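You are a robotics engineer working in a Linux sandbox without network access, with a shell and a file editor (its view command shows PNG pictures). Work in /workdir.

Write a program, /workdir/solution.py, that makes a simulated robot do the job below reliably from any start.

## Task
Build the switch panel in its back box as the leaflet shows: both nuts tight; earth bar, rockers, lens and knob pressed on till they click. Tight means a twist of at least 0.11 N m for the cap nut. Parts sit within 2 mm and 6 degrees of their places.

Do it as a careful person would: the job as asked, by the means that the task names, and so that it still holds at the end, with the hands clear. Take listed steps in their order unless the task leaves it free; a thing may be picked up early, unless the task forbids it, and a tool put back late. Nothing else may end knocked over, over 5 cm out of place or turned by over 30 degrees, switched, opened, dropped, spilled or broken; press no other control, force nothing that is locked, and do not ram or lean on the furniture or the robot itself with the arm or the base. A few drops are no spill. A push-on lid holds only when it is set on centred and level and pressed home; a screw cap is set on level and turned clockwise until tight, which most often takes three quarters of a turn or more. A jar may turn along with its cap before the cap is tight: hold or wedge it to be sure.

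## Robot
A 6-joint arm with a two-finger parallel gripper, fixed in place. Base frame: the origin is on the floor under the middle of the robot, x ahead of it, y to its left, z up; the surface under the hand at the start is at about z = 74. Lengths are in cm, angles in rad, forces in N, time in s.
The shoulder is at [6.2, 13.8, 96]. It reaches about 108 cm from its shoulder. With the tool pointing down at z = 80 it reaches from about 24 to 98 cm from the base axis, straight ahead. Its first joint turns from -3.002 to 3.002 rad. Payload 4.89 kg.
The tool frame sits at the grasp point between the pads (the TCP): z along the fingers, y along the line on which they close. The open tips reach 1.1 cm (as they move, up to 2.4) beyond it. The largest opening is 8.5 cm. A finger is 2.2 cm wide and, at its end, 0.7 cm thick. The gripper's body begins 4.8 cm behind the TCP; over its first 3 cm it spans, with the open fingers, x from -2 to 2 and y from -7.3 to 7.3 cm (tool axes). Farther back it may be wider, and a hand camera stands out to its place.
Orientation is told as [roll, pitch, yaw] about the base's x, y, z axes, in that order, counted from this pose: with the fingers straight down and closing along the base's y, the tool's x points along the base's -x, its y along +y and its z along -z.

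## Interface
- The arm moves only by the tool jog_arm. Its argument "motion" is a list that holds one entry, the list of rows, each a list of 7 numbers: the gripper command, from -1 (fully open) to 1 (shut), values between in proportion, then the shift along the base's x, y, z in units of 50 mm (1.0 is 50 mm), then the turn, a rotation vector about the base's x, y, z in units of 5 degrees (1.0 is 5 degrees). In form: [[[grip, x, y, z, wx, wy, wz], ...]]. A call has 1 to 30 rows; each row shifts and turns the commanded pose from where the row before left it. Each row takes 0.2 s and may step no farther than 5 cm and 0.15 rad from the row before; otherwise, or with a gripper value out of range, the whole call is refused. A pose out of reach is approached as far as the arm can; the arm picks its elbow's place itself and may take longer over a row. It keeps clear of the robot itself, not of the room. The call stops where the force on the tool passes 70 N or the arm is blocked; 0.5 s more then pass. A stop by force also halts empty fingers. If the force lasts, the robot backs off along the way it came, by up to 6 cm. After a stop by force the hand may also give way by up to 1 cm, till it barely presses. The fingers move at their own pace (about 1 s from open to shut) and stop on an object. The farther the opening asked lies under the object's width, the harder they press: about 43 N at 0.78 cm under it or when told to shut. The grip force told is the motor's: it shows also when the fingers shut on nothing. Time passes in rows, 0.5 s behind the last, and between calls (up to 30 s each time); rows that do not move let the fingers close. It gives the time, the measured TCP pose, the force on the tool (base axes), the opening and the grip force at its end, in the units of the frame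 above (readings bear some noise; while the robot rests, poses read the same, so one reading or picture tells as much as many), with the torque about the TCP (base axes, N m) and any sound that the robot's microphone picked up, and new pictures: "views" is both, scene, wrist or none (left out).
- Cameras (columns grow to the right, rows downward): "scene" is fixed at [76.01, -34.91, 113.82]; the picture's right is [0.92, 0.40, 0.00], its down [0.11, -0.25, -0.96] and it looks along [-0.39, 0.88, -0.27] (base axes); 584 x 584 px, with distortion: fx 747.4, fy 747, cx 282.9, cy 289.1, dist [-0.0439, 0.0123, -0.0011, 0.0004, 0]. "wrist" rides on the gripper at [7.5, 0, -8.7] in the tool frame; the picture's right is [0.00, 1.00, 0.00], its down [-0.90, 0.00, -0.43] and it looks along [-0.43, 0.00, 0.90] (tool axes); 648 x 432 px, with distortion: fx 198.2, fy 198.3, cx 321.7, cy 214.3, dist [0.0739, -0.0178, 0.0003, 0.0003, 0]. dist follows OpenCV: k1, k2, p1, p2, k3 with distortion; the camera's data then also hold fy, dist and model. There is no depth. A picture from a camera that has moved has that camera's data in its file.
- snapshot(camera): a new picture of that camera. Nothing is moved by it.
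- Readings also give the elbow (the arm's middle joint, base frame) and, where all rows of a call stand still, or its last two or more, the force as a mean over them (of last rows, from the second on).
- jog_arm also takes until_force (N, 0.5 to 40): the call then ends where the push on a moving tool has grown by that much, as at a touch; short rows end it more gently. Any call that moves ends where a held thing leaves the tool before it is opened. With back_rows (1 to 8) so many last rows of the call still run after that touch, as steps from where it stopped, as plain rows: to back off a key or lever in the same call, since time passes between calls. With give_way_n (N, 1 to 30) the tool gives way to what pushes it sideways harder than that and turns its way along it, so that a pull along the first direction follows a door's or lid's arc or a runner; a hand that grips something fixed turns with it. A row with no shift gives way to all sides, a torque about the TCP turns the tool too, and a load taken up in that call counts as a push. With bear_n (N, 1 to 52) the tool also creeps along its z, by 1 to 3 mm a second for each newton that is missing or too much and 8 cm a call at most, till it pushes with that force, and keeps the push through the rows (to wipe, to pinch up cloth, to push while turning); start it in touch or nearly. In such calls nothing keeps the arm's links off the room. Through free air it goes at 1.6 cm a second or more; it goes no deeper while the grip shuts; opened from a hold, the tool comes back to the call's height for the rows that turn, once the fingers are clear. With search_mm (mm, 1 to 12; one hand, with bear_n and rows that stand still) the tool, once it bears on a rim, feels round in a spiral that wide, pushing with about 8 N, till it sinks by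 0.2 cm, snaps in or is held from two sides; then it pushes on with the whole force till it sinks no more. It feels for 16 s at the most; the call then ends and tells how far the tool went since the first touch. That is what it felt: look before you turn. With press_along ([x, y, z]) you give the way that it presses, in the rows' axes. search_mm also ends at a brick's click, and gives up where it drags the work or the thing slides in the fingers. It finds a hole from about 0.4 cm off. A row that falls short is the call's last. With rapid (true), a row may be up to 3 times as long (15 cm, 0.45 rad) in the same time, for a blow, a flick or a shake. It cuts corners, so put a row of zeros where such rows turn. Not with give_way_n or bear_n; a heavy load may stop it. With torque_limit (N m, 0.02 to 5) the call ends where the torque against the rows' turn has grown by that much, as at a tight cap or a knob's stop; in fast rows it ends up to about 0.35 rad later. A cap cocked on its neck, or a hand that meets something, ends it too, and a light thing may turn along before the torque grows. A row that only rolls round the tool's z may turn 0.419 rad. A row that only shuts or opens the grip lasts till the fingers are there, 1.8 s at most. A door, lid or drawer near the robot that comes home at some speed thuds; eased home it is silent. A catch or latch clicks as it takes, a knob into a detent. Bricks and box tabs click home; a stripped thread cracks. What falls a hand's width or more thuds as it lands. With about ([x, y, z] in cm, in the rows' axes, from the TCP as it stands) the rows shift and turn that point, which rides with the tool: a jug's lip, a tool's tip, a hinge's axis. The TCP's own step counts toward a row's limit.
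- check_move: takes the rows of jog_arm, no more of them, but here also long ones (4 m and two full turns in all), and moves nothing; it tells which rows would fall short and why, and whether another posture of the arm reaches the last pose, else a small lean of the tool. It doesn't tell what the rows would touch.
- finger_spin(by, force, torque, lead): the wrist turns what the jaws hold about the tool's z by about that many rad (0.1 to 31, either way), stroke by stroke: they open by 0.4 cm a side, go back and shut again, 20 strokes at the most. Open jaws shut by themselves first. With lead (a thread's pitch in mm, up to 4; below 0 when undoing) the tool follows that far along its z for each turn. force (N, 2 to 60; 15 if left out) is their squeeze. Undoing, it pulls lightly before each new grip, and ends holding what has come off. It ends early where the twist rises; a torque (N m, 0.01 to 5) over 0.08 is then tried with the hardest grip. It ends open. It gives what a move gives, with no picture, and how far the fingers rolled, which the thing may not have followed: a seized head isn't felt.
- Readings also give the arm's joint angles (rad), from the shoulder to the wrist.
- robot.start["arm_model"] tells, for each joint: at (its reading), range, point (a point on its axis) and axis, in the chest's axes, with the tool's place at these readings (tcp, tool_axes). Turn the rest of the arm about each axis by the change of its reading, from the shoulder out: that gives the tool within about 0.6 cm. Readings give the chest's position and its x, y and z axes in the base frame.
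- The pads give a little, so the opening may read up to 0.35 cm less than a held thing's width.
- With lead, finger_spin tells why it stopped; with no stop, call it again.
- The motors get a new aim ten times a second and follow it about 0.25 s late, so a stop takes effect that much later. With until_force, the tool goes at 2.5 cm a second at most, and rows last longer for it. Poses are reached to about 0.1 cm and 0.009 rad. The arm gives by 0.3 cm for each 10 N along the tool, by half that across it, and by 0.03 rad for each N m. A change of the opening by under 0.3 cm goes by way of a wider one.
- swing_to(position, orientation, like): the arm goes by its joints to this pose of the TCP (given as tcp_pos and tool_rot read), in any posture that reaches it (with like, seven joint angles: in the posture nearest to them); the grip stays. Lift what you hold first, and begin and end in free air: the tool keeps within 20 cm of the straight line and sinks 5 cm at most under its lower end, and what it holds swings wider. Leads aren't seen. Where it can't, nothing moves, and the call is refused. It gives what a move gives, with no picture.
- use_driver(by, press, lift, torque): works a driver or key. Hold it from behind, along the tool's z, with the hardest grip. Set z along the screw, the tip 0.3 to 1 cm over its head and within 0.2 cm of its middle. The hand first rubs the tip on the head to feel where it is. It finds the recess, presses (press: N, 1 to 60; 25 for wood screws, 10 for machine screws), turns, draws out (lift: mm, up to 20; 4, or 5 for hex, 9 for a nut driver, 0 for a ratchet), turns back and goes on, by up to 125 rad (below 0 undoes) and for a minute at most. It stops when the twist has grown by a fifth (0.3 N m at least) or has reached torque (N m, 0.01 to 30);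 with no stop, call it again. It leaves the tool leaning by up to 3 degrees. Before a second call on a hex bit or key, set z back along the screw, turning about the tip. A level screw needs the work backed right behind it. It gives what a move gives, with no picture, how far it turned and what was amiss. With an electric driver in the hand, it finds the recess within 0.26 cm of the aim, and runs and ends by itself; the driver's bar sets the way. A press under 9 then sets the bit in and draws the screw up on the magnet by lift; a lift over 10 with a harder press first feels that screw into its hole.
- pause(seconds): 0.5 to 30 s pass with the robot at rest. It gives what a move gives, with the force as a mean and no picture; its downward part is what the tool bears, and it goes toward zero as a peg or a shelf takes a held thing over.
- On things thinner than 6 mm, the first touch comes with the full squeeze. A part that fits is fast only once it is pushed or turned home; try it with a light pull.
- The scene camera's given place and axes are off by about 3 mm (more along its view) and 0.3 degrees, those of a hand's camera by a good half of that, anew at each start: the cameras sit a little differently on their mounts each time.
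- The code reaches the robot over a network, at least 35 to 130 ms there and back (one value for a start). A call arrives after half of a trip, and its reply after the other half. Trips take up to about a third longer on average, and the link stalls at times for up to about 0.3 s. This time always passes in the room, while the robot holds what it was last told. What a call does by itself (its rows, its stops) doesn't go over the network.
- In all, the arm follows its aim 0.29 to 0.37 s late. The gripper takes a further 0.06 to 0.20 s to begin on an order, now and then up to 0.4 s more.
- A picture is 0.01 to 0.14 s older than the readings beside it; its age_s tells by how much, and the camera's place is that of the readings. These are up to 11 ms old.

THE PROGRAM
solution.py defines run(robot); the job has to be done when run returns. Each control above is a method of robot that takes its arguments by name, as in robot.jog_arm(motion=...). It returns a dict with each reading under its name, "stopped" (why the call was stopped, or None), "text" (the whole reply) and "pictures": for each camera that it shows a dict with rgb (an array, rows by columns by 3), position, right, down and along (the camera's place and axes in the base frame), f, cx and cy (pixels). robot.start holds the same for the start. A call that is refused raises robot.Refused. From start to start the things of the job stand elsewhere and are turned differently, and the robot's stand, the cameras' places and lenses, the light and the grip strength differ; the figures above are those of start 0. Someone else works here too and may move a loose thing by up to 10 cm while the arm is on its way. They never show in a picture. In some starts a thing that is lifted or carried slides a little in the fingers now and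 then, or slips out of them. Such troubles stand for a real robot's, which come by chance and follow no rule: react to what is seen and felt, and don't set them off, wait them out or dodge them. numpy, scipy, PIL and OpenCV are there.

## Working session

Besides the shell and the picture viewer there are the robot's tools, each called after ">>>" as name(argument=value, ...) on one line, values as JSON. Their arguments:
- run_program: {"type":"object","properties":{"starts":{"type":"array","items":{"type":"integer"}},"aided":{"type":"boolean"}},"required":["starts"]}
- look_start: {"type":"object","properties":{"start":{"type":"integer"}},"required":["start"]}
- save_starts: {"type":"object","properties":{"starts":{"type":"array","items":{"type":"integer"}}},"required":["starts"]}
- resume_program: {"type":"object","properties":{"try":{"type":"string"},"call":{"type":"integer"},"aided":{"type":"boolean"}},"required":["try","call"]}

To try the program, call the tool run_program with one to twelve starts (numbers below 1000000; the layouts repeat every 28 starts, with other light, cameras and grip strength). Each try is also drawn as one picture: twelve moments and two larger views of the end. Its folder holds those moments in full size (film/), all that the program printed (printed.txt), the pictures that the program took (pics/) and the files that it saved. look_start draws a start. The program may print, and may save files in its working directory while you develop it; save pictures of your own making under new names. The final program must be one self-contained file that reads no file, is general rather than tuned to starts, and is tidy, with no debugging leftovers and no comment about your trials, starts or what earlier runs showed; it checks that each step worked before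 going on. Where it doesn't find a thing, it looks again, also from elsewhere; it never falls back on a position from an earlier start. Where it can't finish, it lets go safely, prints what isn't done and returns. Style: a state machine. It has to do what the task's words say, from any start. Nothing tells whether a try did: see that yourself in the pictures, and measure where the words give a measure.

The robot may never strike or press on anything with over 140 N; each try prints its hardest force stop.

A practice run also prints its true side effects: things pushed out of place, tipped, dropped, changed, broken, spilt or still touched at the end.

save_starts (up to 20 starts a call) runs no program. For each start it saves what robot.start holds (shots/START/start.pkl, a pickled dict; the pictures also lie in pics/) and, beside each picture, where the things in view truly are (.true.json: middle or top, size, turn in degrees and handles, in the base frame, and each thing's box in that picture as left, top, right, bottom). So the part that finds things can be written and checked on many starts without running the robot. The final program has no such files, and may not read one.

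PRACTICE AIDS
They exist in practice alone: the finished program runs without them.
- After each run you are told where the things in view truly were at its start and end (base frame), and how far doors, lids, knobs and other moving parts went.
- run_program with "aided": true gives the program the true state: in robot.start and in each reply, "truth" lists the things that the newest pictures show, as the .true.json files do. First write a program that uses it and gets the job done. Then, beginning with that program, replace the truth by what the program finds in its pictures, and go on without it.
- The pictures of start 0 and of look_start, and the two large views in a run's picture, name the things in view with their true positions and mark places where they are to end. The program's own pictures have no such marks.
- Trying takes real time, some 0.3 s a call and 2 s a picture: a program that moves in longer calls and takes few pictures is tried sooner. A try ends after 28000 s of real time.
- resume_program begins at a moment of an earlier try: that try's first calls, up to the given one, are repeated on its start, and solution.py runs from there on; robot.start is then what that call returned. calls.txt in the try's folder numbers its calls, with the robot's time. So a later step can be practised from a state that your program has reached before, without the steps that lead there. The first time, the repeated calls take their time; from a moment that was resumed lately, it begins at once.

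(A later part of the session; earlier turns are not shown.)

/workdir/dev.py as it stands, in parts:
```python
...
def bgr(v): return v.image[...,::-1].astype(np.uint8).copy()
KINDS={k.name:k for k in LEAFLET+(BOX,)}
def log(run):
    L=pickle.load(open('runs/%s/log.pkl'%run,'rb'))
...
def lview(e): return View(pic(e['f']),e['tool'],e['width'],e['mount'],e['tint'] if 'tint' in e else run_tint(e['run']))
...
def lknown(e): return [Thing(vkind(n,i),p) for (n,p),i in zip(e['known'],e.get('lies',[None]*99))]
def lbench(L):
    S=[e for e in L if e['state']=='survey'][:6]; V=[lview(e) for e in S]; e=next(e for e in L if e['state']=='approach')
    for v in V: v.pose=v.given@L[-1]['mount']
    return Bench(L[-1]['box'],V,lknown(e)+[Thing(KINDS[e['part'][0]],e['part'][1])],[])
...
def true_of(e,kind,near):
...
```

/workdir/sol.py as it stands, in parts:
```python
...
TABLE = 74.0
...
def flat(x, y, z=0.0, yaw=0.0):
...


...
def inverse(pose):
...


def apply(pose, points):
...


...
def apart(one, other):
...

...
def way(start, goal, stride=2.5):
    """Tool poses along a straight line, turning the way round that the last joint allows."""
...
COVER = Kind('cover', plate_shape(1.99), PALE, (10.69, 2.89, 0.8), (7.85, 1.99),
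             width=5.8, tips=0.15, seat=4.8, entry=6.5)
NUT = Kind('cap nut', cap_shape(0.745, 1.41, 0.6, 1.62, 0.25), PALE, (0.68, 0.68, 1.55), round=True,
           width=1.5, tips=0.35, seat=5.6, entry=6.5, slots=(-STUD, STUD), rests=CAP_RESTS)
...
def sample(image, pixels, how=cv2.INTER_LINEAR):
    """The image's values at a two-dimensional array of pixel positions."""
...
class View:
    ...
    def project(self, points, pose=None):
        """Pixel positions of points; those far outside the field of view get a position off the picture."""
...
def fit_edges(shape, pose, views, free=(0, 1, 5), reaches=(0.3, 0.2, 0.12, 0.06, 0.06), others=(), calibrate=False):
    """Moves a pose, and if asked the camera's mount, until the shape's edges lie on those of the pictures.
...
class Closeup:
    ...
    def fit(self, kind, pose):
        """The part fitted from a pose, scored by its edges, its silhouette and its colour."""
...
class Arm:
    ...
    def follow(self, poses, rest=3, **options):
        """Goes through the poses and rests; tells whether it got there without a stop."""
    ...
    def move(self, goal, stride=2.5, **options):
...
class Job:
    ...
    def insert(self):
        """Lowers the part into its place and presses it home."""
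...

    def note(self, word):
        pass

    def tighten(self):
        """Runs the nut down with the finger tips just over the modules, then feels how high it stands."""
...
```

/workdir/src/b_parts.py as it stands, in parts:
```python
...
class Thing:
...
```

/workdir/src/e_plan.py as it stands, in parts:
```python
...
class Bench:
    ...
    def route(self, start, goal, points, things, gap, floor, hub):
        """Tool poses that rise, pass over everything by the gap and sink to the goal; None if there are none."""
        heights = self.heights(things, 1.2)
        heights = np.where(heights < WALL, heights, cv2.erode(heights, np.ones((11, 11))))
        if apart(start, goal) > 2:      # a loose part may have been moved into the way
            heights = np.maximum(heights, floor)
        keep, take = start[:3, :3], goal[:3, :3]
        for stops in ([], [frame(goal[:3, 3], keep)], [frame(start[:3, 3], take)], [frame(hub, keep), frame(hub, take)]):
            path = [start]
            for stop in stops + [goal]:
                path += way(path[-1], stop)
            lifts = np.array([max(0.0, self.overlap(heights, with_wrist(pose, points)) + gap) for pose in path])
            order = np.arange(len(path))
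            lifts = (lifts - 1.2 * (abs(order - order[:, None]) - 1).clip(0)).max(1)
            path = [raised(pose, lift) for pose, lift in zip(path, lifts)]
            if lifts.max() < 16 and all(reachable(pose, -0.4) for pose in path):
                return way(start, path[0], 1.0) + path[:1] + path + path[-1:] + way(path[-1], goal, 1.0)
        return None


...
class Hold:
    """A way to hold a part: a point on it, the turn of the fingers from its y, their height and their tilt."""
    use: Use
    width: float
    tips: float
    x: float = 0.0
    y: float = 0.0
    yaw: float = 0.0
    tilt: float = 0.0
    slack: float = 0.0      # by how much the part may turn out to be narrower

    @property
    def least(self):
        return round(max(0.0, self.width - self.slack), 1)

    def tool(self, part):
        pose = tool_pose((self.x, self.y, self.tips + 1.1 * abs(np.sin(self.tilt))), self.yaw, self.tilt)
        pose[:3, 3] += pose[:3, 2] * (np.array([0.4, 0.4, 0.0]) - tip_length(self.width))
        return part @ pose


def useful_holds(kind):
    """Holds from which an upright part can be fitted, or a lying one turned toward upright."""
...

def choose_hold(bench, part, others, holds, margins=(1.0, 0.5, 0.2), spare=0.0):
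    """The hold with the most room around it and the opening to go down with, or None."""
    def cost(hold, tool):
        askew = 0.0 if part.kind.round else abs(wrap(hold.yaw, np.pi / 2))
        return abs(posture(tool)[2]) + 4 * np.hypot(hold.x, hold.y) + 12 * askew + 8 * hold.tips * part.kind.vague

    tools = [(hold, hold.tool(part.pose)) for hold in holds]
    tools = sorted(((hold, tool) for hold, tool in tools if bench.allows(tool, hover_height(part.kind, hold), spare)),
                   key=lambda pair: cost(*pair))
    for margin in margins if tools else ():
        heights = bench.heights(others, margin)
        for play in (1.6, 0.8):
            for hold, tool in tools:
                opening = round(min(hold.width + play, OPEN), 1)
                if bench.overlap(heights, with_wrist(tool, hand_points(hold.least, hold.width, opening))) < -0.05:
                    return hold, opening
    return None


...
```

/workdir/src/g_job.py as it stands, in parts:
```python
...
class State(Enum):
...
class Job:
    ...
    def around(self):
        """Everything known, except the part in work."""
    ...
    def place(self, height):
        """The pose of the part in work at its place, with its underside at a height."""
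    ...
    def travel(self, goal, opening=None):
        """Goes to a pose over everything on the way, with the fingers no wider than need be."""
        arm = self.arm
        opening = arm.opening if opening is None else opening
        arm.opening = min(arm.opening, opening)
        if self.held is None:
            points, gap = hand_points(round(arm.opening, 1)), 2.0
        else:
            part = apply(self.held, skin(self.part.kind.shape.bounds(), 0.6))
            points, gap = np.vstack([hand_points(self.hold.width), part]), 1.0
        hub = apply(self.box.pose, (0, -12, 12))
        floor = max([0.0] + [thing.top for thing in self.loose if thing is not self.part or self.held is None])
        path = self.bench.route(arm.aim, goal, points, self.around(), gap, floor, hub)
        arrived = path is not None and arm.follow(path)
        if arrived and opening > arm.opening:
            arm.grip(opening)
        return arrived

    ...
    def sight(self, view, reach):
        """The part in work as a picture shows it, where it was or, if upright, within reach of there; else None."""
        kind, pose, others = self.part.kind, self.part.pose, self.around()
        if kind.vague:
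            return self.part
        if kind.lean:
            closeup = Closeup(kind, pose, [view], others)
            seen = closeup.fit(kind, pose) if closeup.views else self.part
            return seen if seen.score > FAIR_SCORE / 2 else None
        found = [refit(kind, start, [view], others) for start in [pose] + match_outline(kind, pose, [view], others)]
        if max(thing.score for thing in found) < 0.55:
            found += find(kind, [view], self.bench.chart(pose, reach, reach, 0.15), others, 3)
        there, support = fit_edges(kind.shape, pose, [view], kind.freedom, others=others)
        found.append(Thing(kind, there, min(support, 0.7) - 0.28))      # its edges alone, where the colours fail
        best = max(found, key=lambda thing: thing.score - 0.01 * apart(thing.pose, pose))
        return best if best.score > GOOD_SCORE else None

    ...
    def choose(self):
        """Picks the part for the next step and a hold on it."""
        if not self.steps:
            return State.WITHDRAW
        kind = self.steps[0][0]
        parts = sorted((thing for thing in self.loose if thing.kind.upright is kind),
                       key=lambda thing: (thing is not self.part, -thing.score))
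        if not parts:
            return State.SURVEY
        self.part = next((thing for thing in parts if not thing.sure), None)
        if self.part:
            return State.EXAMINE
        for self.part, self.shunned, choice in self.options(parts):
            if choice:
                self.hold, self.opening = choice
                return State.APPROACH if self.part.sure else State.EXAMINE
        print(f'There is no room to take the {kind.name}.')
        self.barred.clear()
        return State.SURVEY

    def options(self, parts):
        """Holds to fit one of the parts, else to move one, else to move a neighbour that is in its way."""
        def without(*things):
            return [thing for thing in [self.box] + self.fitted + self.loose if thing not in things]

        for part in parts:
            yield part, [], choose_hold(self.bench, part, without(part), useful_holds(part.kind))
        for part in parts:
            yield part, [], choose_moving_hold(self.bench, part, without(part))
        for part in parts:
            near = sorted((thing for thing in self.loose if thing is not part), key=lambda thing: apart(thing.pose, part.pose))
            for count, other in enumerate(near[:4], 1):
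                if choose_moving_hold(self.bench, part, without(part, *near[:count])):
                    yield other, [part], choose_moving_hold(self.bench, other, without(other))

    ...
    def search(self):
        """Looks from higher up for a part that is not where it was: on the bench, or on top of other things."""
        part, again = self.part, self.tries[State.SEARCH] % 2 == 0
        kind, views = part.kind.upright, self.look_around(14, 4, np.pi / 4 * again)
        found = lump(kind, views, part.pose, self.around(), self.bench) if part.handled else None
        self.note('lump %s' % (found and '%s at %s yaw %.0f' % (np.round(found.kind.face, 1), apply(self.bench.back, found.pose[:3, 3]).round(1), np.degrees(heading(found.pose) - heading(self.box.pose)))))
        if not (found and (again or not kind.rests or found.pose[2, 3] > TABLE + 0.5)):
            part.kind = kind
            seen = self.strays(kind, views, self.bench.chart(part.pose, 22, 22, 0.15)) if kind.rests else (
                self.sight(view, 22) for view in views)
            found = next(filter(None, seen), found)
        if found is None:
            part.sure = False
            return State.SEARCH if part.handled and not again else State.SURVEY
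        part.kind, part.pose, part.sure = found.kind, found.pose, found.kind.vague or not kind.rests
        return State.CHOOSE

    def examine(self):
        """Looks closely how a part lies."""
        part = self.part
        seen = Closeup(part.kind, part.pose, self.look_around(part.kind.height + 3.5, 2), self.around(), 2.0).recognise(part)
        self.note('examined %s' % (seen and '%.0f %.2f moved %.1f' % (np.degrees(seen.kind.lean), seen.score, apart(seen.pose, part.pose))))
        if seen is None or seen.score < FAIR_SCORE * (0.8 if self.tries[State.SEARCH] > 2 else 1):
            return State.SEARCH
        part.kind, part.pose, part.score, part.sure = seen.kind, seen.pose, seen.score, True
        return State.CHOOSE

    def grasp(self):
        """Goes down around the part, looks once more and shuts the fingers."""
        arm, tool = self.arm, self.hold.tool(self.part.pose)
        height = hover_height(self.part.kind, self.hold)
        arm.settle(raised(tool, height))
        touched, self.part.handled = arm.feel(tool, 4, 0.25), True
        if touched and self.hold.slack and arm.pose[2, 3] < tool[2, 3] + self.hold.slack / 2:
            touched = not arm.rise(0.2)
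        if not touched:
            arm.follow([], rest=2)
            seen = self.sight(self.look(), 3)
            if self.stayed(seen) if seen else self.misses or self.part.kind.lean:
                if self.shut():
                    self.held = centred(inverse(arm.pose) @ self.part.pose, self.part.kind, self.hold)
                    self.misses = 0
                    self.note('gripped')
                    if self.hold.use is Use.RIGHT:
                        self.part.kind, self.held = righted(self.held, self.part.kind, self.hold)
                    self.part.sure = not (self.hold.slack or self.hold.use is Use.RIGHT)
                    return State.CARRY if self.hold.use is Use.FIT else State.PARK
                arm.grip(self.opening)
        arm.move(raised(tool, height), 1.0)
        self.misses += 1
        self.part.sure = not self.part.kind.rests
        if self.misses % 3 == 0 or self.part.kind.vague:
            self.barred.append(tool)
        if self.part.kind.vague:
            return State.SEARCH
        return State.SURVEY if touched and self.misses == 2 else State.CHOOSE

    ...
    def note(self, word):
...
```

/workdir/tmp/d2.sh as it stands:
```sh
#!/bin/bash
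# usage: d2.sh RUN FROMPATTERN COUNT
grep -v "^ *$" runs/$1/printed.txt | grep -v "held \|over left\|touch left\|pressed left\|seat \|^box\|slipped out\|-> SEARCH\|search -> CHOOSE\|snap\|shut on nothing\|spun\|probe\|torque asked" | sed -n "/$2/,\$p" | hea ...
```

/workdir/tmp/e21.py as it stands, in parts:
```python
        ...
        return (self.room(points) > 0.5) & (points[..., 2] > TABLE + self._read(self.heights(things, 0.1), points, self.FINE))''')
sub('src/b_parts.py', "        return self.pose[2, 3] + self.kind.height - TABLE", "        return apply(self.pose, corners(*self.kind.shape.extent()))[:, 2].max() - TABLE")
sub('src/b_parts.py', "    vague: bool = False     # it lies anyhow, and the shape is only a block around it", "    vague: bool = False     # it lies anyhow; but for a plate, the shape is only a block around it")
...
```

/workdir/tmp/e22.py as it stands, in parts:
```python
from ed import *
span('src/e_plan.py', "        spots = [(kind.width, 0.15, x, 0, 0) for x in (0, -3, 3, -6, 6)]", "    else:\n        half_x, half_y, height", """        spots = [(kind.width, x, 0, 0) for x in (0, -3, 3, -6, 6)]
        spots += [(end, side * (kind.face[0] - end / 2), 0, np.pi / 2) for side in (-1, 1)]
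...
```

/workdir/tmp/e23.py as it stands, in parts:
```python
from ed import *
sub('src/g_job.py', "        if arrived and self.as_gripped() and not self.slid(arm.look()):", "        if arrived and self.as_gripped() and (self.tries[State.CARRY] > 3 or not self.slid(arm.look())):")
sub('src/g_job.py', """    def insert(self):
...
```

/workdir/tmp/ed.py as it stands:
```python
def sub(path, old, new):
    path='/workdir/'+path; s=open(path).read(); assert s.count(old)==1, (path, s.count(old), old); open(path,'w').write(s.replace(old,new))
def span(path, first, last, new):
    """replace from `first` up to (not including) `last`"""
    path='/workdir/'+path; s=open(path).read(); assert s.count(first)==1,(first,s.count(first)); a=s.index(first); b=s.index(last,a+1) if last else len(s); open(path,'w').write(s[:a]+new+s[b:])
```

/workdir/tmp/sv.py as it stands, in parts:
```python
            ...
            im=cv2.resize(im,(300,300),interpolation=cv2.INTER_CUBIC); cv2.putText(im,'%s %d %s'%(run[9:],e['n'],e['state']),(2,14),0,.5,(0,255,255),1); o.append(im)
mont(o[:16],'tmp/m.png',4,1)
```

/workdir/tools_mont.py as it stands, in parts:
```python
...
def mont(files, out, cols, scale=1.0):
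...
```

```bash
cd /workdir; W=150 tmp/d2.sh 022_start110 DROP 60
```

```text
DROP switch d 5.0
   LOST at [-8.9 -0.2  7. ] from [-30.9  -0.6   0. ]
   lump [2.3 2.1 5. ] at [-4.8 -0.5  4.6] yaw 180 | true tilt 91 at [-4.6 -0.5  5.8] d 4.4
[104] t287 switch @[-34.6   6.7] fit 5.4
   [119] stopped in row 2: the force on the tool passed its limit at 76 N (the readings are from after the stop) F[-1.1, -0.4, 6.1] w3.81 []
   searched left 4.19 off [0.34 0.37] F[2.7, 1.0, 6.1]
   sagged 0.75 0.30 left 4.19 off [0.34 0.37] F[2.7, 1.0, 6.1]
  [124] insert -> PARK
   examined 0 0.59 moved 0.2 | true tilt 0 at [ 0.3 -9.8  1.7] d 0.1
[138] t397 switch @[ 0.3 -9.8] fit 5.4
   [153] stopped in row 3: the force on the tool passed its limit at 76 N (the readings are from after the stop) F[-0.3, -0.2, 6.8] w3.81 []
   searched left 4.04 off [-0.05  0.45] F[0.6, -2.3, 8.9]
   sagged 0.33 0.27 left 4.04 off [-0.05  0.45] F[0.6, -2.3, 8.9]
  [158] insert -> PARK
   examined 0 0.61 moved 0.2 | true tilt 0 at [-0.1 -9.7  1.7] d 0.2
[172] t503 switch @[ 0.  -9.7] fit 5.4
   [187] stopped in row 4: the force on the tool passed its limit at 73 N (the readings are from after the stop) F[0.8, 0.8, 5.9] w3.80 []
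   searched left 3.92 off [0.11 0.44] F[4.6, -2.5, 8.5]
   sagged 0.41 0.45 left 3.92 off [0.11 0.44] F[4.6, -2.5, 8.5]
  [192] insert -> PARK
   examined 0 0.56 moved 0.2 | true tilt 0 at [ 0.  -8.   1.7] d 0.3
[207] t609 switch @[ 0.  -7.9] fit 5.4
   searched left 2.94 off [0.04 1.19] F[8.3, 4.9, 8.9]
  [225] insert -> PARK
   examined 180 0.25 moved 0.4 | true tilt 180 at [-0.1 -7.5  1.7] d 0.4
[240] t703 switch @[-0.1 -7.5] RIGHT w4.4 tilt 0.76 6.0
   [252]  F[0.1, -0.2, -1.7] w4.41 ['heard: thud, thud, thud']
   examined 83 0.45 moved 0.1 | true tilt 83 at [ -0.2 -12.2   1.2] d 0.1
[268] t785 switch @[ -0.2 -12.2] RIGHT w4.4 tilt -0.80 6.0
   examined 0 0.59 moved 0.1 | true tilt 0 at [ -1.9 -12.2   1.7] d 0.1
[293] t861 switch @[ -1.9 -12.2] fit 5.4
   searched left 0.96 off [ 0.07 -0.2 ] F[0.0, -0.1, 1.0]
   sagged 0.00 0.00 left 0.96 off [ 0.07 -0.2 ] F[0.0, -0.1, 1.0]
  [308] insert -> PARK
   examined 0 0.59 moved 0.0 | true tilt 0 at [ 0.1 -7.9  1.7] d 0.0
[323] t951 switch @[ 0.1 -7.9] fit 5.4
   searched left 0.73 off [-0.2   0.14] F[-1.4, -0.3, 2.2]
   sagged 0.00 0.00 left 0.73 off [-0.2   0.14] F[-1.4, -0.3, 2.2]
  [343] insert -> PARK
   examined 0 0.57 moved 0.1 | true tilt 0 at [ 0.  -7.9  1.7] d 0.1
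[358] t1047 switch @[ 0.1 -7.9] fit 5.4
   searched left 0.72 off [0.11 0.08] F[-1.0, 2.0, -0.2]
   sagged 0.00 0.00 left 0.72 off [0.11 0.08] F[-1.0, 2.0, -0.2]
  [376] insert -> PARK
   examined 0 0.59 moved 0.1 | true tilt 0 at [ 0.1 -7.9  1.7] d 0.1
[390] t1142 switch @[ 0.1 -7.9] fit 5.4
   searched left 0.65 off [0.12 0.14] F[-0.5, -0.4, 0.8]
   sagged 0.00 0.00 left 0.65 off [0.12 0.14] F[-0.5, -0.4, 0.8]
  [408] insert -> PARK
   examined 0 0.60 moved 0.1 | true tilt 0 at [ 0.1 -7.9  1.7] d 0.1
[422] t1232 switch @[ 0.1 -7.9] fit 5.4
   searched left 0.71 off [0.16 0.14] F[-0.7, 1.6, 1.4]
   sagged 0.00 0.00 left 0.71 off [0.16 0.14] F[-0.7, 1.6, 1.4]
  [440] insert -> PARK
   examined 0 0.58 moved 0.0 | true tilt 0 at [ 0.2 -8.   1.7] d 0.0
[454] t1327 switch @[ 0.2 -8. ] fit 5.4
   searched left 0.73 off [0.11 0.12] F[-1.5, 2.3, 0.2]
   sagged 0.00 0.00 left 0.73 off [0.11 0.12] F[-1.5, 2.3, 0.2]
  [471] insert -> PARK
   examined 0 0.63 moved 0.1 | true tilt 0 at [ 0.  -7.9  1.7] d 0.1
```

```bash
cd /workdir; W=150 tmp/d2.sh 022_start119 "DROP lamp" 40; echo ======; W=150 tmp/d2.sh 022_start120 "DROP" 50
```

```text
DROP lamp d 3.8
   LOST at [-10.3   0.7   8. ] from [-19.7   3.2   0. ]
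   lump None | true tilt 90 at [-43.1   9.2   1.2] d 33.8
   lump None | true tilt 90 at [-43.1   9.2   1.2] d 33.8
  [299] search -> SURVEY
  [311] survey -> CHOOSE
   examined 90 0.69 moved 0.6 | true tilt 90 at [-43.1   9.2   1.2] d 0.4
There is no room to take the lamp.
  [320] choose -> SURVEY
  [332] survey -> CHOOSE
   examined 90 0.31 moved 1.7 | true tilt 90 at [-43.1   9.2   1.2] d 2.0
There is no room to take the lamp.
  [341] choose -> SURVEY
  [353] survey -> CHOOSE
   examined 90 0.35 moved 2.0 | true tilt 90 at [-43.1   9.2   1.2] d 2.3
There is no room to take the lamp.
  [361] choose -> SURVEY
  [373] survey -> CHOOSE
   examined 149 0.28 moved 1.8 | true tilt 90 at [-43.1   9.2   1.2] d 2.1
There is no room to take the lamp.
  [382] choose -> SURVEY
  [383] give_up -> DONE
Not fitted: lamp, cover, cap nut, cap nut, rocker, rocker, rocker, knob, lens.
calls 383 real 1587 cpu 285
======
DROP dimmer d 0.1
   LOST at [3.8 0.1 6.1] from [-18.2   9.5   0. ]
   lump [1.9 1.  3.8] at [ 3.8 -0.1  4.6] yaw 90 | true tilt 0 at [3.8 0.1 4.9] d 0.0
[224] t560 dimmer @[ 3.8 -0.1] MOVE w2.0 tilt 0.00 3.6
   lump [1.9 1.1 3.8] at [ 3.8 -0.1  4.6] yaw 90 | true tilt 0 at [3.8 0.1 4.9] d 0.2
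[242] t607 dimmer @[ 3.8 -0.1] MOVE w2.1 tilt 0.00 3.7
   lump [1.9 1.1 3.4] at [ 4.  -0.1  4.6] yaw 90 | true tilt 0 at [3.9 0.1 4.9] d 0.2
[262] t656 dimmer @[ 4.  -0.1] MOVE w2.1 tilt 0.00 3.7
   lump [2.  1.1 3.8] at [ 4.  -0.1  4.6] yaw 90 | true tilt 0 at [3.9 0.1 4.9] d 0.2
[280] t706 dimmer @[ 4.  -0.1] MOVE w4.0 tilt -0.26 5.6
   lump [1.9 1.1 3.4] at [4.  0.  4.6] yaw 88 | true tilt 0 at [3.9 0.1 4.9] d 0.2
[300] t753 dimmer @[4. 0.] MOVE w3.9 tilt 0.26 5.5
   lump [1.9 1.1 3.6] at [ 4.  -0.2  4.6] yaw 90 | true tilt 0 at [3.9 0.1 4.9] d 0.1
[318] t801 dimmer @[ 4.  -0.2] MOVE w3.8 tilt -0.26 5.4
   lump [1.9 1.1 3.4] at [ 4.  -0.1  4.6] yaw 90 | true tilt 0 at [4.  0.  4.9] d 0.2
[335] t843 dimmer @[ 4.  -0.1] MOVE w3.8 tilt 0.26 5.4
   lump [1.9 1.1 3.8] at [ 4.  -0.1  4.6] yaw 90 | true tilt 0 at [3.9 0.1 4.9] d 0.1
[354] t893 dimmer @[ 4.  -0.1] MOVE w2.1 tilt -0.52 3.7
   lump [1.9 1.1 3.4] at [ 4.1 -0.   4.6] yaw 90 | true tilt 0 at [3.9 0.1 4.9] d 0.2
[370] t935 dimmer @[ 4.1 -0. ] MOVE w2.3 tilt 0.52 3.9
   lump [1.9 1.1 3.6] at [ 4.1 -0.1  4.6] yaw 90 | true tilt 0 at [3.9 0.1 4.9] d 0.2
[387] t984 dimmer @[ 4.1 -0.1] MOVE w2.1 tilt -0.52 3.7
  [399] give_up -> DONE
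Not fitted: dimmer, lamp, cover, cap nut, cap nut, rocker, rocker, rocker, knob, lens.
calls 399 real 1433 cpu 187
```

```bash
cd /workdir; cat > tmp/e24.py <<'EOF'
from ed import *
sub('src/b_parts.py', """    @property
    def top(self):""", '''    @property
    def astray(self):
        """Whether it lies otherwise than on the bench in one of its rests."""
        return self.kind.vague or self.pose[2, 3] > TABLE + 0.3

    @property
    def top(self):''')
sub('src/e_plan.py', '''        """Tool poses that rise, pass over everything by the gap and sink to the goal; None if there are none."""''',
 '''        """Tool poses that rise and pass over everything by the gap, until they are over the goal; or None."""''')
sub('src/e_plan.py', "path[:1] + path + path[-1:] + way(path[-1], goal, 1.0)", "path[:1] + path")
sub('src/g_job.py', "        arrived = path is not None and arm.follow(path)\n", "        arrived = path is not None and arm.follow(path, rest=1) and arm.move(goal, 0.5, until_force=8)\n")
sub('src/g_job.py', """        if kind.vague:
            return self.part
""", """        if self.part.astray:
            return self.part
""")
sub('src/g_job.py', """        if not parts:
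            return State.SURVEY
        self.part = next(""", """        parts = [thing for thing in parts if thing.astray] or parts
        if not parts:
            return State.SURVEY
        self.part = next(""")
sub('src/g_job.py', """            yield part, [], choose_hold(self.bench, part, without(part), useful_holds(part.kind))
""", """            margins = (0.2, 0.0) if part.astray else (1.0, 0.5, 0.2)
            yield part, [], choose_hold(self.bench, part, without(part), useful_holds(part.kind), margins)
""")
sub('src/e_plan.py', "holds, margins=(1.0, 0.5, 0.2), spare=0.0):", "holds, margins, spare=0.0):")
span('src/g_job.py', "        if not (found and (again or not kind.rests", "            part.kind = kind\n", """        if found and found.astray and apart(found.pose, self.place(0)) < 1.0:
            found = self.standing(kind, views) or found
        if not (found and (again or not kind.rests or found.pose[2, 3] > TABLE + 0.5)):
""")
sub('src/g_job.py', "        part.kind, part.pose, part.sure = found.kind, found.pose, found.kind.vague or not kind.rests\n        return State.CHOOSE\n",
'''        part.kind, part.pose, part.sure = found.kind, found.pose, found.astray or not kind.rests
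        return State.CHOOSE

    def standing(self, kind, views):
        """A part that has dropped upright into its own place, or part of the way; else None."""
        fits = [fit_edges(kind.shape, self.place(height), views, (0, 1, 2), (0.2, 0.12, 0.06, 0.06), self.around())
                for height in np.arange(kind.seat, kind.entry + 0.3, 0.3)]
        pose, support = max(fits, key=lambda fit: fit[1])
        self.note('standing %s %.2f' % ((inverse(self.place(kind.seat)) @ pose)[:3, 3].round(2), support))
        return Thing(kind, pose, support) if support > 0.55 and apart(pose, self.place(0)) < 0.35 else None
''')
sub('src/g_job.py', """        if self.misses % 3 == 0 or self.part.kind.vague:
            self.barred.append(tool)
        if self.part.kind.vague:
""", """        if self.misses % 3 == 0 or self.part.astray:
            self.barred.append(tool)
        if self.part.astray:
""")
EOF
cd tmp && python3 e24.py && cd .. && ./build.sh && python3 -c "import sol" && W=135 tmp/short.sh $(cd runs; ls -d 022_start11[1-8] 022_start121) | grep -E "==|DROP|RIGHT|no room|LOST|insert ->|carry -> PARK|grasp ->" | head -90; grep -h "lump\|sagged" runs/022_start11[1-8]/printed.txt runs/022_start121/printed.txt | cut -c1-130
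```

```text
== 022_start111
DROP switch d 6.0
   LOST at [-6.9 -2.3  7.1] from [-20.  -8.   0.]
DROP cap nut d 2.4
   LOST at [ 8.2 -1.8  8.1] from [ -3.2 -17.2   0. ]
[338] t941 cap nut @[13.5 -1.5] RIGHT w1.5 tilt 0.71 3.1
  [358] grasp -> SEARCH
[398] t1097 cap nut @[12.  -8.7] RIGHT w1.5 tilt 0.71 3.1
== 022_start112
   LOST at [20.   4.1  5.7] from [32.1  6.8  0. ]
DROP dimmer d 4.3
   LOST at [-0.3  1.2  8. ] from [-22.1   6.3   0. ]
   LOST at [-0.7  6.8  6.9] from [-1.1 10.4  0. ]
DROP rocker d 1.8
   LOST at [ 3.2 -0.1  8.1] from [24.6 -1.1  0. ]
  [442] grasp -> SEARCH
== 022_start113
   LOST at [  2.4 -12.9   5.2] from [  2.4 -13.1   0. ]
   LOST at [-18.7   9.4   5.7] from [-24.2  11.8   0. ]
[177] t475 switch @[-33.7   2.2] RIGHT w4.4 tilt 0.76 6.0
[201] t548 switch @[ -7.8 -12.4] RIGHT w4.4 tilt -0.80 6.0
DROP cover d 5.6
   LOST at [-5.7  0.2  8.1] from [-20.8   1.    0. ]
   LOST at [ 6.  -7.2  4.9] from [ 23.9 -15.4   0. ]
[406] t1063 cap nut @[ 12.7 -11.3] RIGHT w1.5 tilt 0.71 3.1
== 022_start114
DROP grid d 4.4
   LOST at [ 0.9 -4.2  7.5] from [  2.6 -12.2   0. ]
DROP rocker d 4.3
   LOST at [ 4.9 -2.4  8.1] from [ 22.4 -14.1   0. ]
== 022_start115
DROP dimmer d 5.8
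   LOST at [-1.9 -1.3  7.9] from [-33.   -9.1   0. ]
[209] t524 dimmer @[ -4.5 -11.6] RIGHT w4.4 tilt 0.71 6.0
DROP rocker d 3.0
   LOST at [ 2.4 -2.8  8. ] from [ 5.2 -8.9  0. ]
[431] t1350 rocker @[-1.8 -9.9] RIGHT w3.4 tilt 0.71 5.0
[454] t1416 rocker @[ -2.8 -13. ] RIGHT w3.4 tilt 0.71 5.0
== 022_start116
   LOST at [-10.9   9.5   5.8] from [-11.9  10.9   0. ]
[167] t443 switch @[-20.3   0.2] RIGHT w4.4 tilt 0.65 6.0
DROP switch d 1.2
   LOST at [ 0.2 -0.1  6.9] from [-17.4  -2.5   0. ]
  [222] grasp -> SEARCH
[252] t677 switch @[  7.6 -11.8] RIGHT w4.4 tilt 0.65 6.0
DROP dimmer d 1.2
   LOST at [ 2.6 -0.   8. ] from [-28.6  -3.7   0. ]
== 022_start117
DROP switch d 2.4
   LOST at [-3.6 -0.8  7. ] from [-23.8  -7.7   0. ]
DROP rocker d 3.1
   LOST at [1.5 1.2 8.1] from [33.5 14.   0. ]
== 022_start118
DROP switch d 0.2
   LOST at [ 1. -0.  6.] from [-16.6  -8.3   0. ]
  [149] grasp -> SEARCH
[178] t456 switch @[  2.2 -12.4] RIGHT w4.4 tilt 0.65 6.0
   LOST at [-22.1  -1.7   3.6] from [-32.    5.3   0. ]
[273] t702 outlet @[-20.4  -6.9] RIGHT w4.4 tilt 0.68 6.0
DROP outlet d 0.8
   LOST at [ 5.8 -0.1  6.6] from [-22.2  -6.7   0. ]
[364] t947 outlet @[  5.5 -12. ] RIGHT w4.4 tilt 0.68 5.2
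== 022_start121
DROP switch d 5.9
   LOST at [-9.   3.1  7.1] from [-16.8   7.8   0. ]
[165] t419 switch @[-17.4   6.1] RIGHT w2.5 tilt 0.54 4.1
DROP cover d 2.2
   LOST at [-0.1  2.2  8. ] from [-0.5 10.8  0. ]
   lump [2.7 1.6 6.2] at [-6.9 -2.1  4. ] yaw 79 | true tilt 0 at [-3.9  0.   4.4] d 3.8
   lump [0.7 0.7 3. ] at [13.5 -1.6  0. ] yaw 169 | true tilt 90 at [13.6 -1.4  0.7] d 5.4
   lump [0.7 0.6 3. ] at [13.4 -1.5  0. ] yaw 180 | true tilt 90 at [13.6 -1.4  0.7] d 0.1
   lump [0.6 0.6 3.2] at [13.3 -1.8  0. ] yaw 90 | true tilt 87 at [13.5 -1.7  0.7] d 0.2
   lump [3.6 0.7 3. ] at [30.1  6.3  0. ] yaw 130 | true tilt 0 at [30.2  6.3  0.7] d 10.4
   lump [2.3 1.5 5. ] at [0.6 0.5 6. ] yaw 84 | true tilt 0 at [0.5 0.4 8.3] d 0.9
   lump [10.7  2.9  0.8] at [-1.1 10.4  0. ] yaw 182 | true tilt 0 at [-1.1 10.3  0.4] d 3.5
   lump [2.1 1.4 3.2] at [1.7 1.  6. ] yaw 135 | true tilt 0 at [1.7 1.1 6.8] d 1.9
   lump [2.1 1.5 4.8] at [1.5 0.9 6. ] yaw 140 | true tilt 0 at [1.6 1.2 6.8] d 0.2
   lump [10.7  2.9  0.8] at [  2.3 -13.2   0. ] yaw 162 | true tilt 0 at [  2.4 -13.1   0.4] d 0.3
   lump [1.3 0.6 5.4] at [-29.5   6.9   0. ] yaw 135 | true tilt 180 at [-30.7   5.9   1.7] d 12.4
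   lump [2.1 1.3 5.6] at [-39.4   7.6   0. ] yaw 219 | true tilt 180 at [-39.4   7.4   1.7] d 8.9
   lump None | true tilt 30 at [-7.5  1.4  5.7] d 2.0
   lump [10.7  2.9  0.8] at [-7.3  1.2  5.3] yaw 172 | true tilt 30 at [-7.5  1.4  5.7] d 4.8
   lump [0.5 0.5 2.6] at [ 12.6 -11.2   0. ] yaw 225 | true tilt 87 at [ 12.7 -11.3   0.7] d 8.0
   lump [10.7  2.9  0.8] at [ 2.3 -6.2  0.8] yaw 182 | true tilt 13 at [ 2.4 -6.3  1.1] d 2.6
   lump [1.7 1.1 4.4] at [ 6.9 -7.6  0. ] yaw 85 | true tilt 0 at [ 6.9 -7.6  0.7] d 5.6
   lump [1.9 1.9 5.6] at [-3.1 -7.1  0. ] yaw 173 | true tilt 83 at [-3.3 -7.5  1.3] d 6.4
   lump [1.7 1.  3.8] at [-1.7 -9.9  0. ] yaw 153 | true tilt 0 at [-1.2  0.1  6.4] d 4.7
   lump [2.1 1.9 5.6] at [-9.2  8.8  0. ] yaw 90 | true tilt 83 at [-9.2  8.9  1.2] d 1.8
   lump [1.5 1.5 4.6] at [ 0.9 -0.1  4.6] yaw 135 | true tilt 0 at [-1.3 -0.1  4.4] d 1.6
   lump [2.4 2.2 4.8] at [ 1.9 -0.2  4.6] yaw 156 | true tilt 46 at [1.6 0.1 5.3] d 0.7
   lump [2.4 1.4 5.8] at [ 4.2 -0.1  4.6] yaw 90 | true tilt 29 at [ 3.8 -0.4  5.9] d 1.3
   sagged 0.45 0.81 left 0.50 off [0.13 0.23] F[-0.7, 1.6, 0.9]
   lump [2.5 1.7 4.8] at [-3.6 -0.5  6.2] yaw 69 | true tilt 0 at [-3.8  0.1  4.4] d 0.9
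   lump [2.1 1.3 3.6] at [1.7 0.8 6. ] yaw 86 | true tilt 12 at [1.4 0.8 6.8] d 0.4
   lump [2.3 2.1 4.6] at [ 2.  -0.1  4.6] yaw 135 | true tilt 0 at [-1.3  0.   4.4] d 2.3
   lump [2.7 2.2 5.6] at [ 1.4 -0.2  4.6] yaw 176 | true tilt 46 at [ 1.7 -0.1  5.4] d 0.3
   lump [1.9 1.6 5.8] at [-26.1   4.4   0. ] yaw 180 | true tilt 90 at [-26.2   4.5   1.2] d 8.1
   lump [1.9 1.8 3.8] at [6.9 0.  4.6] yaw 90 | true tilt 49 at [6.8 0.  5.5] d 1.0
   sagged 0.71 0.81 left 0.31 off [ 0.03 -0.18] F[1.3, 3.2, 1.0]
   lump [2.2 1.8 5. ] at [-9.2  6.2  0. ] yaw 76 | true tilt 69 at [-8.9  6.1  2. ] d 3.1
   lump None | true tilt 180 at [-0.   8.4  0.4] d 6.2
```

```bash
cd /workdir; W=150 tmp/d2.sh 022_start121 "DROP cover" 12; cat > tmp/cv.py <<'EOF'
import sys; sys.path.insert(0,'.')
from dev import *
L=log('022_start121'); o=[]
for e in L:
    if e['part'] and e['part'][0]=='cover' and e['state'] in('approach','grasp','release'):
        t=true_of(e,COVER,e['part'][1][:3,3]); v=lview(e); print(e['n'],e['state'],t and t['tilt'])
        im=(255*(bgr(v)/255.)**1.3).astype(np.uint8)[20:300,60:588]; cv2.putText(im,'%d %s tilt %s'%(e['n'],e['state'],t and t['tilt']),(2,14),0,.5,(0,255,255),1); o.append(im)
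mont(o[:8],'tmp/m.png',2,1)
EOF
python3 tmp/cv.py
```

```text
DROP cover d 2.2
   LOST at [-0.1  2.2  8. ] from [-0.5 10.8  0. ]
   lump None | true tilt 180 at [-0.   8.4  0.4] d 6.2
[289] t695 cover @[-0.1  8.3] MOVE w0.9 tilt 0.00 2.5
[303] t765 cover @[ -2.8 -11.5] fit 7.4
   searched left 0.00 off [ 0.04 -0.02] F[-1.1, -0.1, 1.6]
[324] t808 cap nut @[32.8 11.5] fit 3.1
[352] t1021 cap nut @[  2.5 -18.8] fit 3.1
[380] t1233 rocker @[27.6 -1.1] fit 4.2
  [383] approach -> CHOOSE
   examined 0 0.74 moved 0.0 | true tilt 0 at [23.6 -4.8  0.7] d 0.1
[392] t1266 rocker @[23.6 -4.9] fit 5.0
271 approach 0
275 grasp 0
292 approach 180
296 grasp 180
307 approach 180
311 grasp 180
324 release 180
```

View /workdir/tmp/m.png

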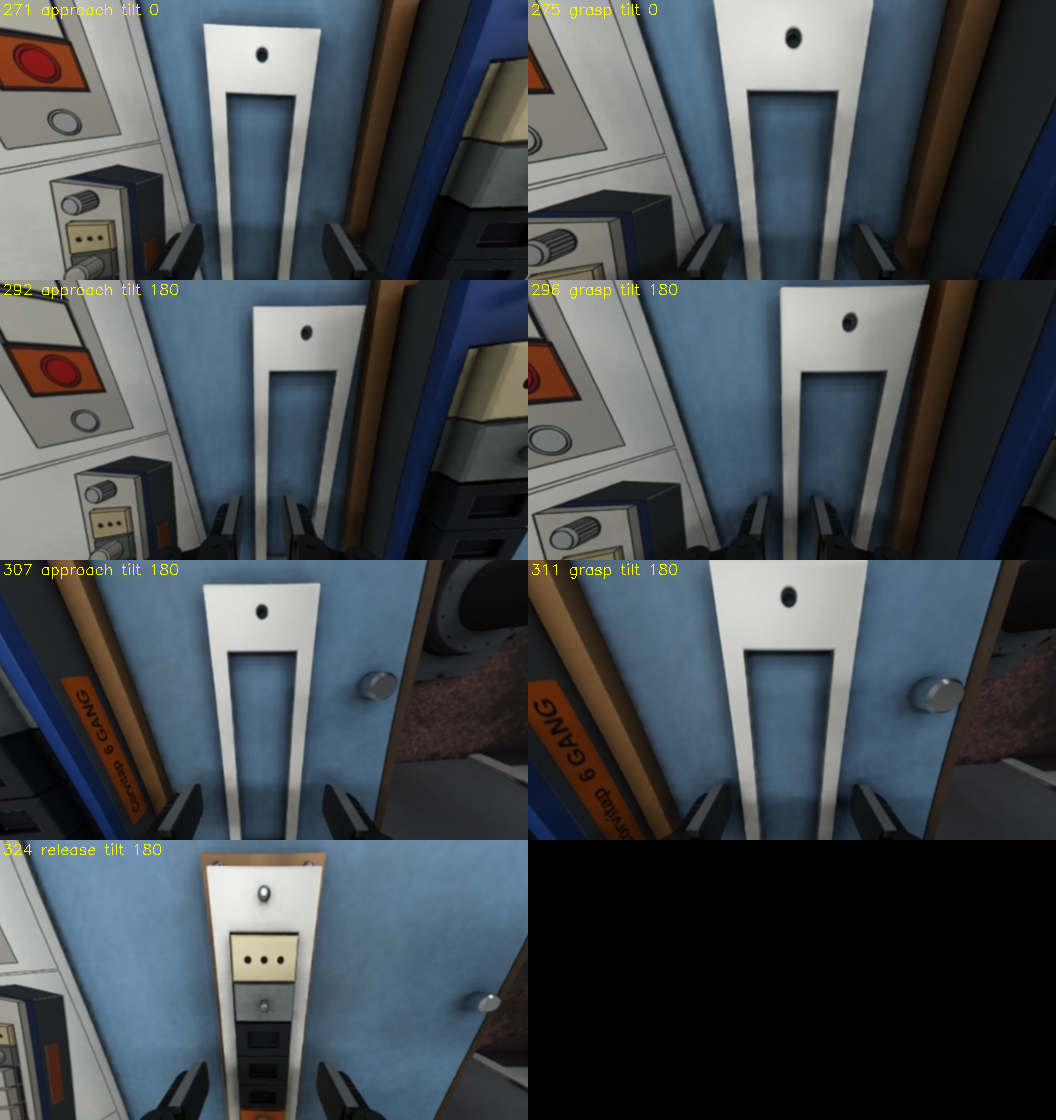

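```bash
cd /workdir; cat > tmp/lf.py <<'EOF'
import sys; sys.path.insert(0,'.')
from dev import *
o=[]
for r in ['021_start98','021_start101','021_start103','021_start106','021_start108','022_start110','022_start113','022_start116','022_start119']:
    L=log(r); e=[e for e in L if e['state']=='survey'][4]; v=lview(e); B=L[-1]['box']
    u,w=np.meshgrid(np.linspace(-22,22,440),np.linspace(24,0,240))
    P=apply(B,np.dstack([u,16.5+w*np.cos(1.05),w*np.sin(1.05)]))
    im=sample(bgr(v),v.project(P),cv2.INTER_CUBIC); cv2.putText(im,r,(2,14),0,.5,(0,0,255),1); o.append(im)
mont(o,'tmp/m.png',3,1)
EOF
python3 tmp/lf.py
```

```text
(no output)
```

View /workdir/tmp/m.png

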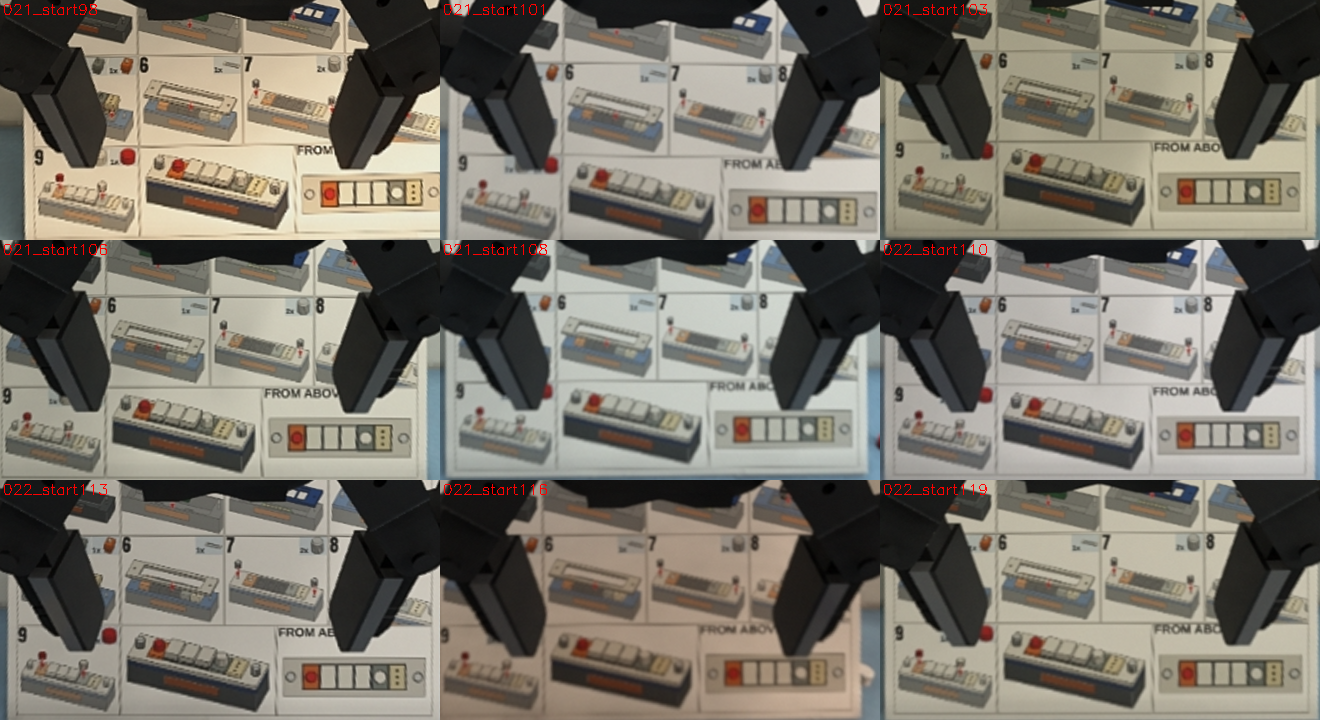

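```bash
cd /workdir; cat > build.sh <<'EOF'
#!/bin/bash
cd /workdir; cat src/[a-z]_*.py > sol.py; cat sol.py hook.py > solution.py
python3 - <<'PY'
import re
s=open('sol.py').read()
s=s.replace("    def note(self, word):\n        pass\n\n","")
s=re.sub(r"^ *self\.note\(.*\n","",s,flags=re.M)
open('final.py','w').write(s)
PY
EOF
./build.sh; python3 -c "import final"; wc -l final.py; awk 'length>120{print FNR": "length}' final.py | tr '\n' ' '; python3 -m pyflakes final.py 2>&1 | head; cat > tmp/st.py <<'EOF'
import sys; sys.path.insert(0,'.')
from dev import *
for run in sys.argv[1:]:
    run=run.split('/')[-1]; L=log(run)
    for i,e in enumerate(L[:-3]):
        if e['state']=='search' and L[i-1]['state'] in('gripped','carry','release','grasp') and all(x['state']=='search' for x in L[i:i+4]):
            k=KINDS[e['part'][0]]; V=[lview(x) for x in L[i:i+4]]; known=lknown(e); place=lambda z:e['box']@flat(e['slot'],0,z)
            fits=[fit_edges(k.shape,place(h),V,(0,1,2),(0.2,0.12,0.06,0.06),known) for h in np.arange(k.seat,k.entry+.3,.3)]
            p,s=max(fits,key=lambda f:f[1]); t=true_of(L[i+3],k,apply(place(k.seat),(0,0,k.height/2)))
            print(run,e['n'],k.name,(inverse(place(k.seat))@p)[:3,3].round(2),'%.2f'%s,'true',t and (apply(inverse(place(k.seat+k.height/2)),t['centre']).round(1),t['tilt']))
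EOF
python3 tmp/st.py runs/022_* runs/020_start90 | sort -t']' -k2 -r | head -12
```

```text
1804 final.py
257: 126 680: 124 763: 125 832: 121 844: 127 845: 125 1032: 126 1062: 121 1394: 123 1435: 125 1477: 121 1534: 127 1592: 125 1693: 127 
python3.13: No module named pyflakes
022_start120 274 dimmer [0.07 0.01 0.37] 0.89 true (array([0. , 0.1, 0. ]), 0)
022_start120 236 dimmer [-0.09  0.02  0.38] 0.86 true (array([-0.1,  0.1,  0. ]), 0)
020_start90 112 grid [-0.02  0.1   0.03] 0.86 true (array([-0. ,  0.1,  0. ]), 0)
020_start90 130 grid [-0.    0.03  0.02] 0.85 true (array([-0. ,  0.1,  0. ]), 0)
022_start120 312 dimmer [ 0.07 -0.    0.34] 0.83 true (array([0. , 0.1, 0. ]), 0)
022_start120 218 dimmer [-0.1   0.02  0.34] 0.81 true (array([-0.1,  0.1,  0. ]), 0)
022_start120 348 dimmer [0.04 0.04 0.38] 0.80 true (array([0. , 0.1, 0. ]), 0)
022_start118 237 outlet [-0.09  0.09  1.77] 0.80 true (array([-32.7,   4.5,  -3.2]), 90)
022_start120 381 dimmer [0.09 0.04 0.32] 0.78 true (array([0. , 0.1, 0. ]), 0)
022_start120 365 dimmer [0.16 0.06 0.17] 0.74 true (array([0. , 0.1, 0. ]), 0)
022_start115 171 dimmer [ 0.12  0.17 -0.23] 0.73 true (array([-7.2, -7.5, -3.6]), 83)
022_start120 295 dimmer [0.16 0.02 0.15] 0.72 true (array([0. , 0.1, 0. ]), 0)
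```

```bash
cd /workdir; cat > tmp/e25.py <<'EOF'
from ed import *
span('src/g_job.py', "        if found and found.astray and apart", "        if not (found and (again", """        if found and kind.rests and not again and apart(found.pose, self.place(0)) < 0.5:      # it fell into its place
            found = Thing(kind, self.place((kind.seat + kind.entry) / 2 if kind.clicks or kind is NUT else kind.seat))
""")
span('src/g_job.py', "    def standing(self, kind, views):", "    def examine(self):", "")
EOF
cd tmp && python3 e25.py && cd .. && ./build.sh && sed -n '/    def search/,/    def examine/p' final.py; for n in 257 680 763 832 844 845 1032 1062 1394 1435 1477 1534 1592; do sed -n ${n}p final.py; done; awk 'length>120{print FNR": "$0}' final.py | tail -2
```

```text
    def search(self):
        """Looks from higher up for a part that is not where it was: on the bench, or on top of other things."""
        part, again = self.part, self.tries[State.SEARCH] % 2 == 0
        kind, views = part.kind.upright, self.look_around(14, 4, np.pi / 4 * again)
        found = lump(kind, views, part.pose, self.around(), self.bench) if part.handled else None
        if found and kind.rests and not again and apart(found.pose, self.place(0)) < 0.5:      # it fell into its place
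            found = Thing(kind, self.place((kind.seat + kind.entry) / 2 if kind.clicks or kind is NUT else kind.seat))
        if not (found and (again or not kind.rests or found.pose[2, 3] > TABLE + 0.5)):
            part.kind = kind
            seen = self.strays(kind, views, self.bench.chart(part.pose, 22, 22, 0.15)) if kind.rests else (
                self.sight(view, 22) for view in views)
            found = next(filter(None, seen), found)
        if found is None:
            part.sure = False
            return State.SEARCH if part.handled and not again else State.SURVEY
        part.kind, part.pose, part.sure = found.kind, found.pose, found.astray or not kind.rests
        return State.CHOOSE

    def examine(self):
        rods = [[(x + radius * c, radius * s, z) for c, s in ring for z in (low, high)] for x, radius, low, high in self.rods]
            weight = view.shows(coarse.reshape(-1, 3)).reshape(coarse.shape[:2]) * way[..., 2] ** 2 / (way ** 2).sum(2) ** 2
        solid = cv2.GaussianBlur(np.where(covered | view.floor, 0.6, 1 - view.colour('bench')).astype(np.float32), (0, 0), 1)
                self.layers.append(((1 - bench) * seen, seen, self.chart.colour([view], kind.colours, self.z)[0] * seen))
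        scores = np.array([sum(cv2.matchTemplate(2 * solid - seen, mask[inner, inner], cv2.TM_CCORR) for mask, (solid, seen, _)
                               in zip(self.masks(kind, self.chart.pose @ flat(0, 0, 0, yaw)), self.layers)) for yaw in yaws])
        return (self.room(points) > 0.5) & (points[..., 2] > TABLE + self._read(self.heights(things, 0.1), points, self.FINE))
        for stops in ([], [frame(goal[:3, 3], keep)], [frame(start[:3, 3], take)], [frame(hub, keep), frame(hub, take)]):
        return [self.look_from(*(spot[:2, 3] + back * np.array([np.sin(yaw), -np.cos(yaw)])), height, yaw) for yaw in yaws]
        return sorted((thing for thing in found if thing and thing.score > FAIR_SCORE * 0.7), key=lambda thing: -thing.score)
            self.box.pose, support = fit_edges(BOX.shape, self.box.pose, views + close + [self.overview], calibrate=True,
            near = sorted((thing for thing in self.loose if thing is not part), key=lambda thing: apart(thing.pose, part.pose))
        """Goes down around the part, looks once more and shuts the fingers."""
1585:         seen = Closeup(part.kind, part.pose, self.look_around(part.kind.height + 3.5, 2), self.around(), 2.0).recognise(part)
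1686:         held, home = (fit_edges(self.part.kind.shape, raised(pose, -drop), [view], (0, 1), (0.1, 0.06, 0.06), self.around())[1]
```

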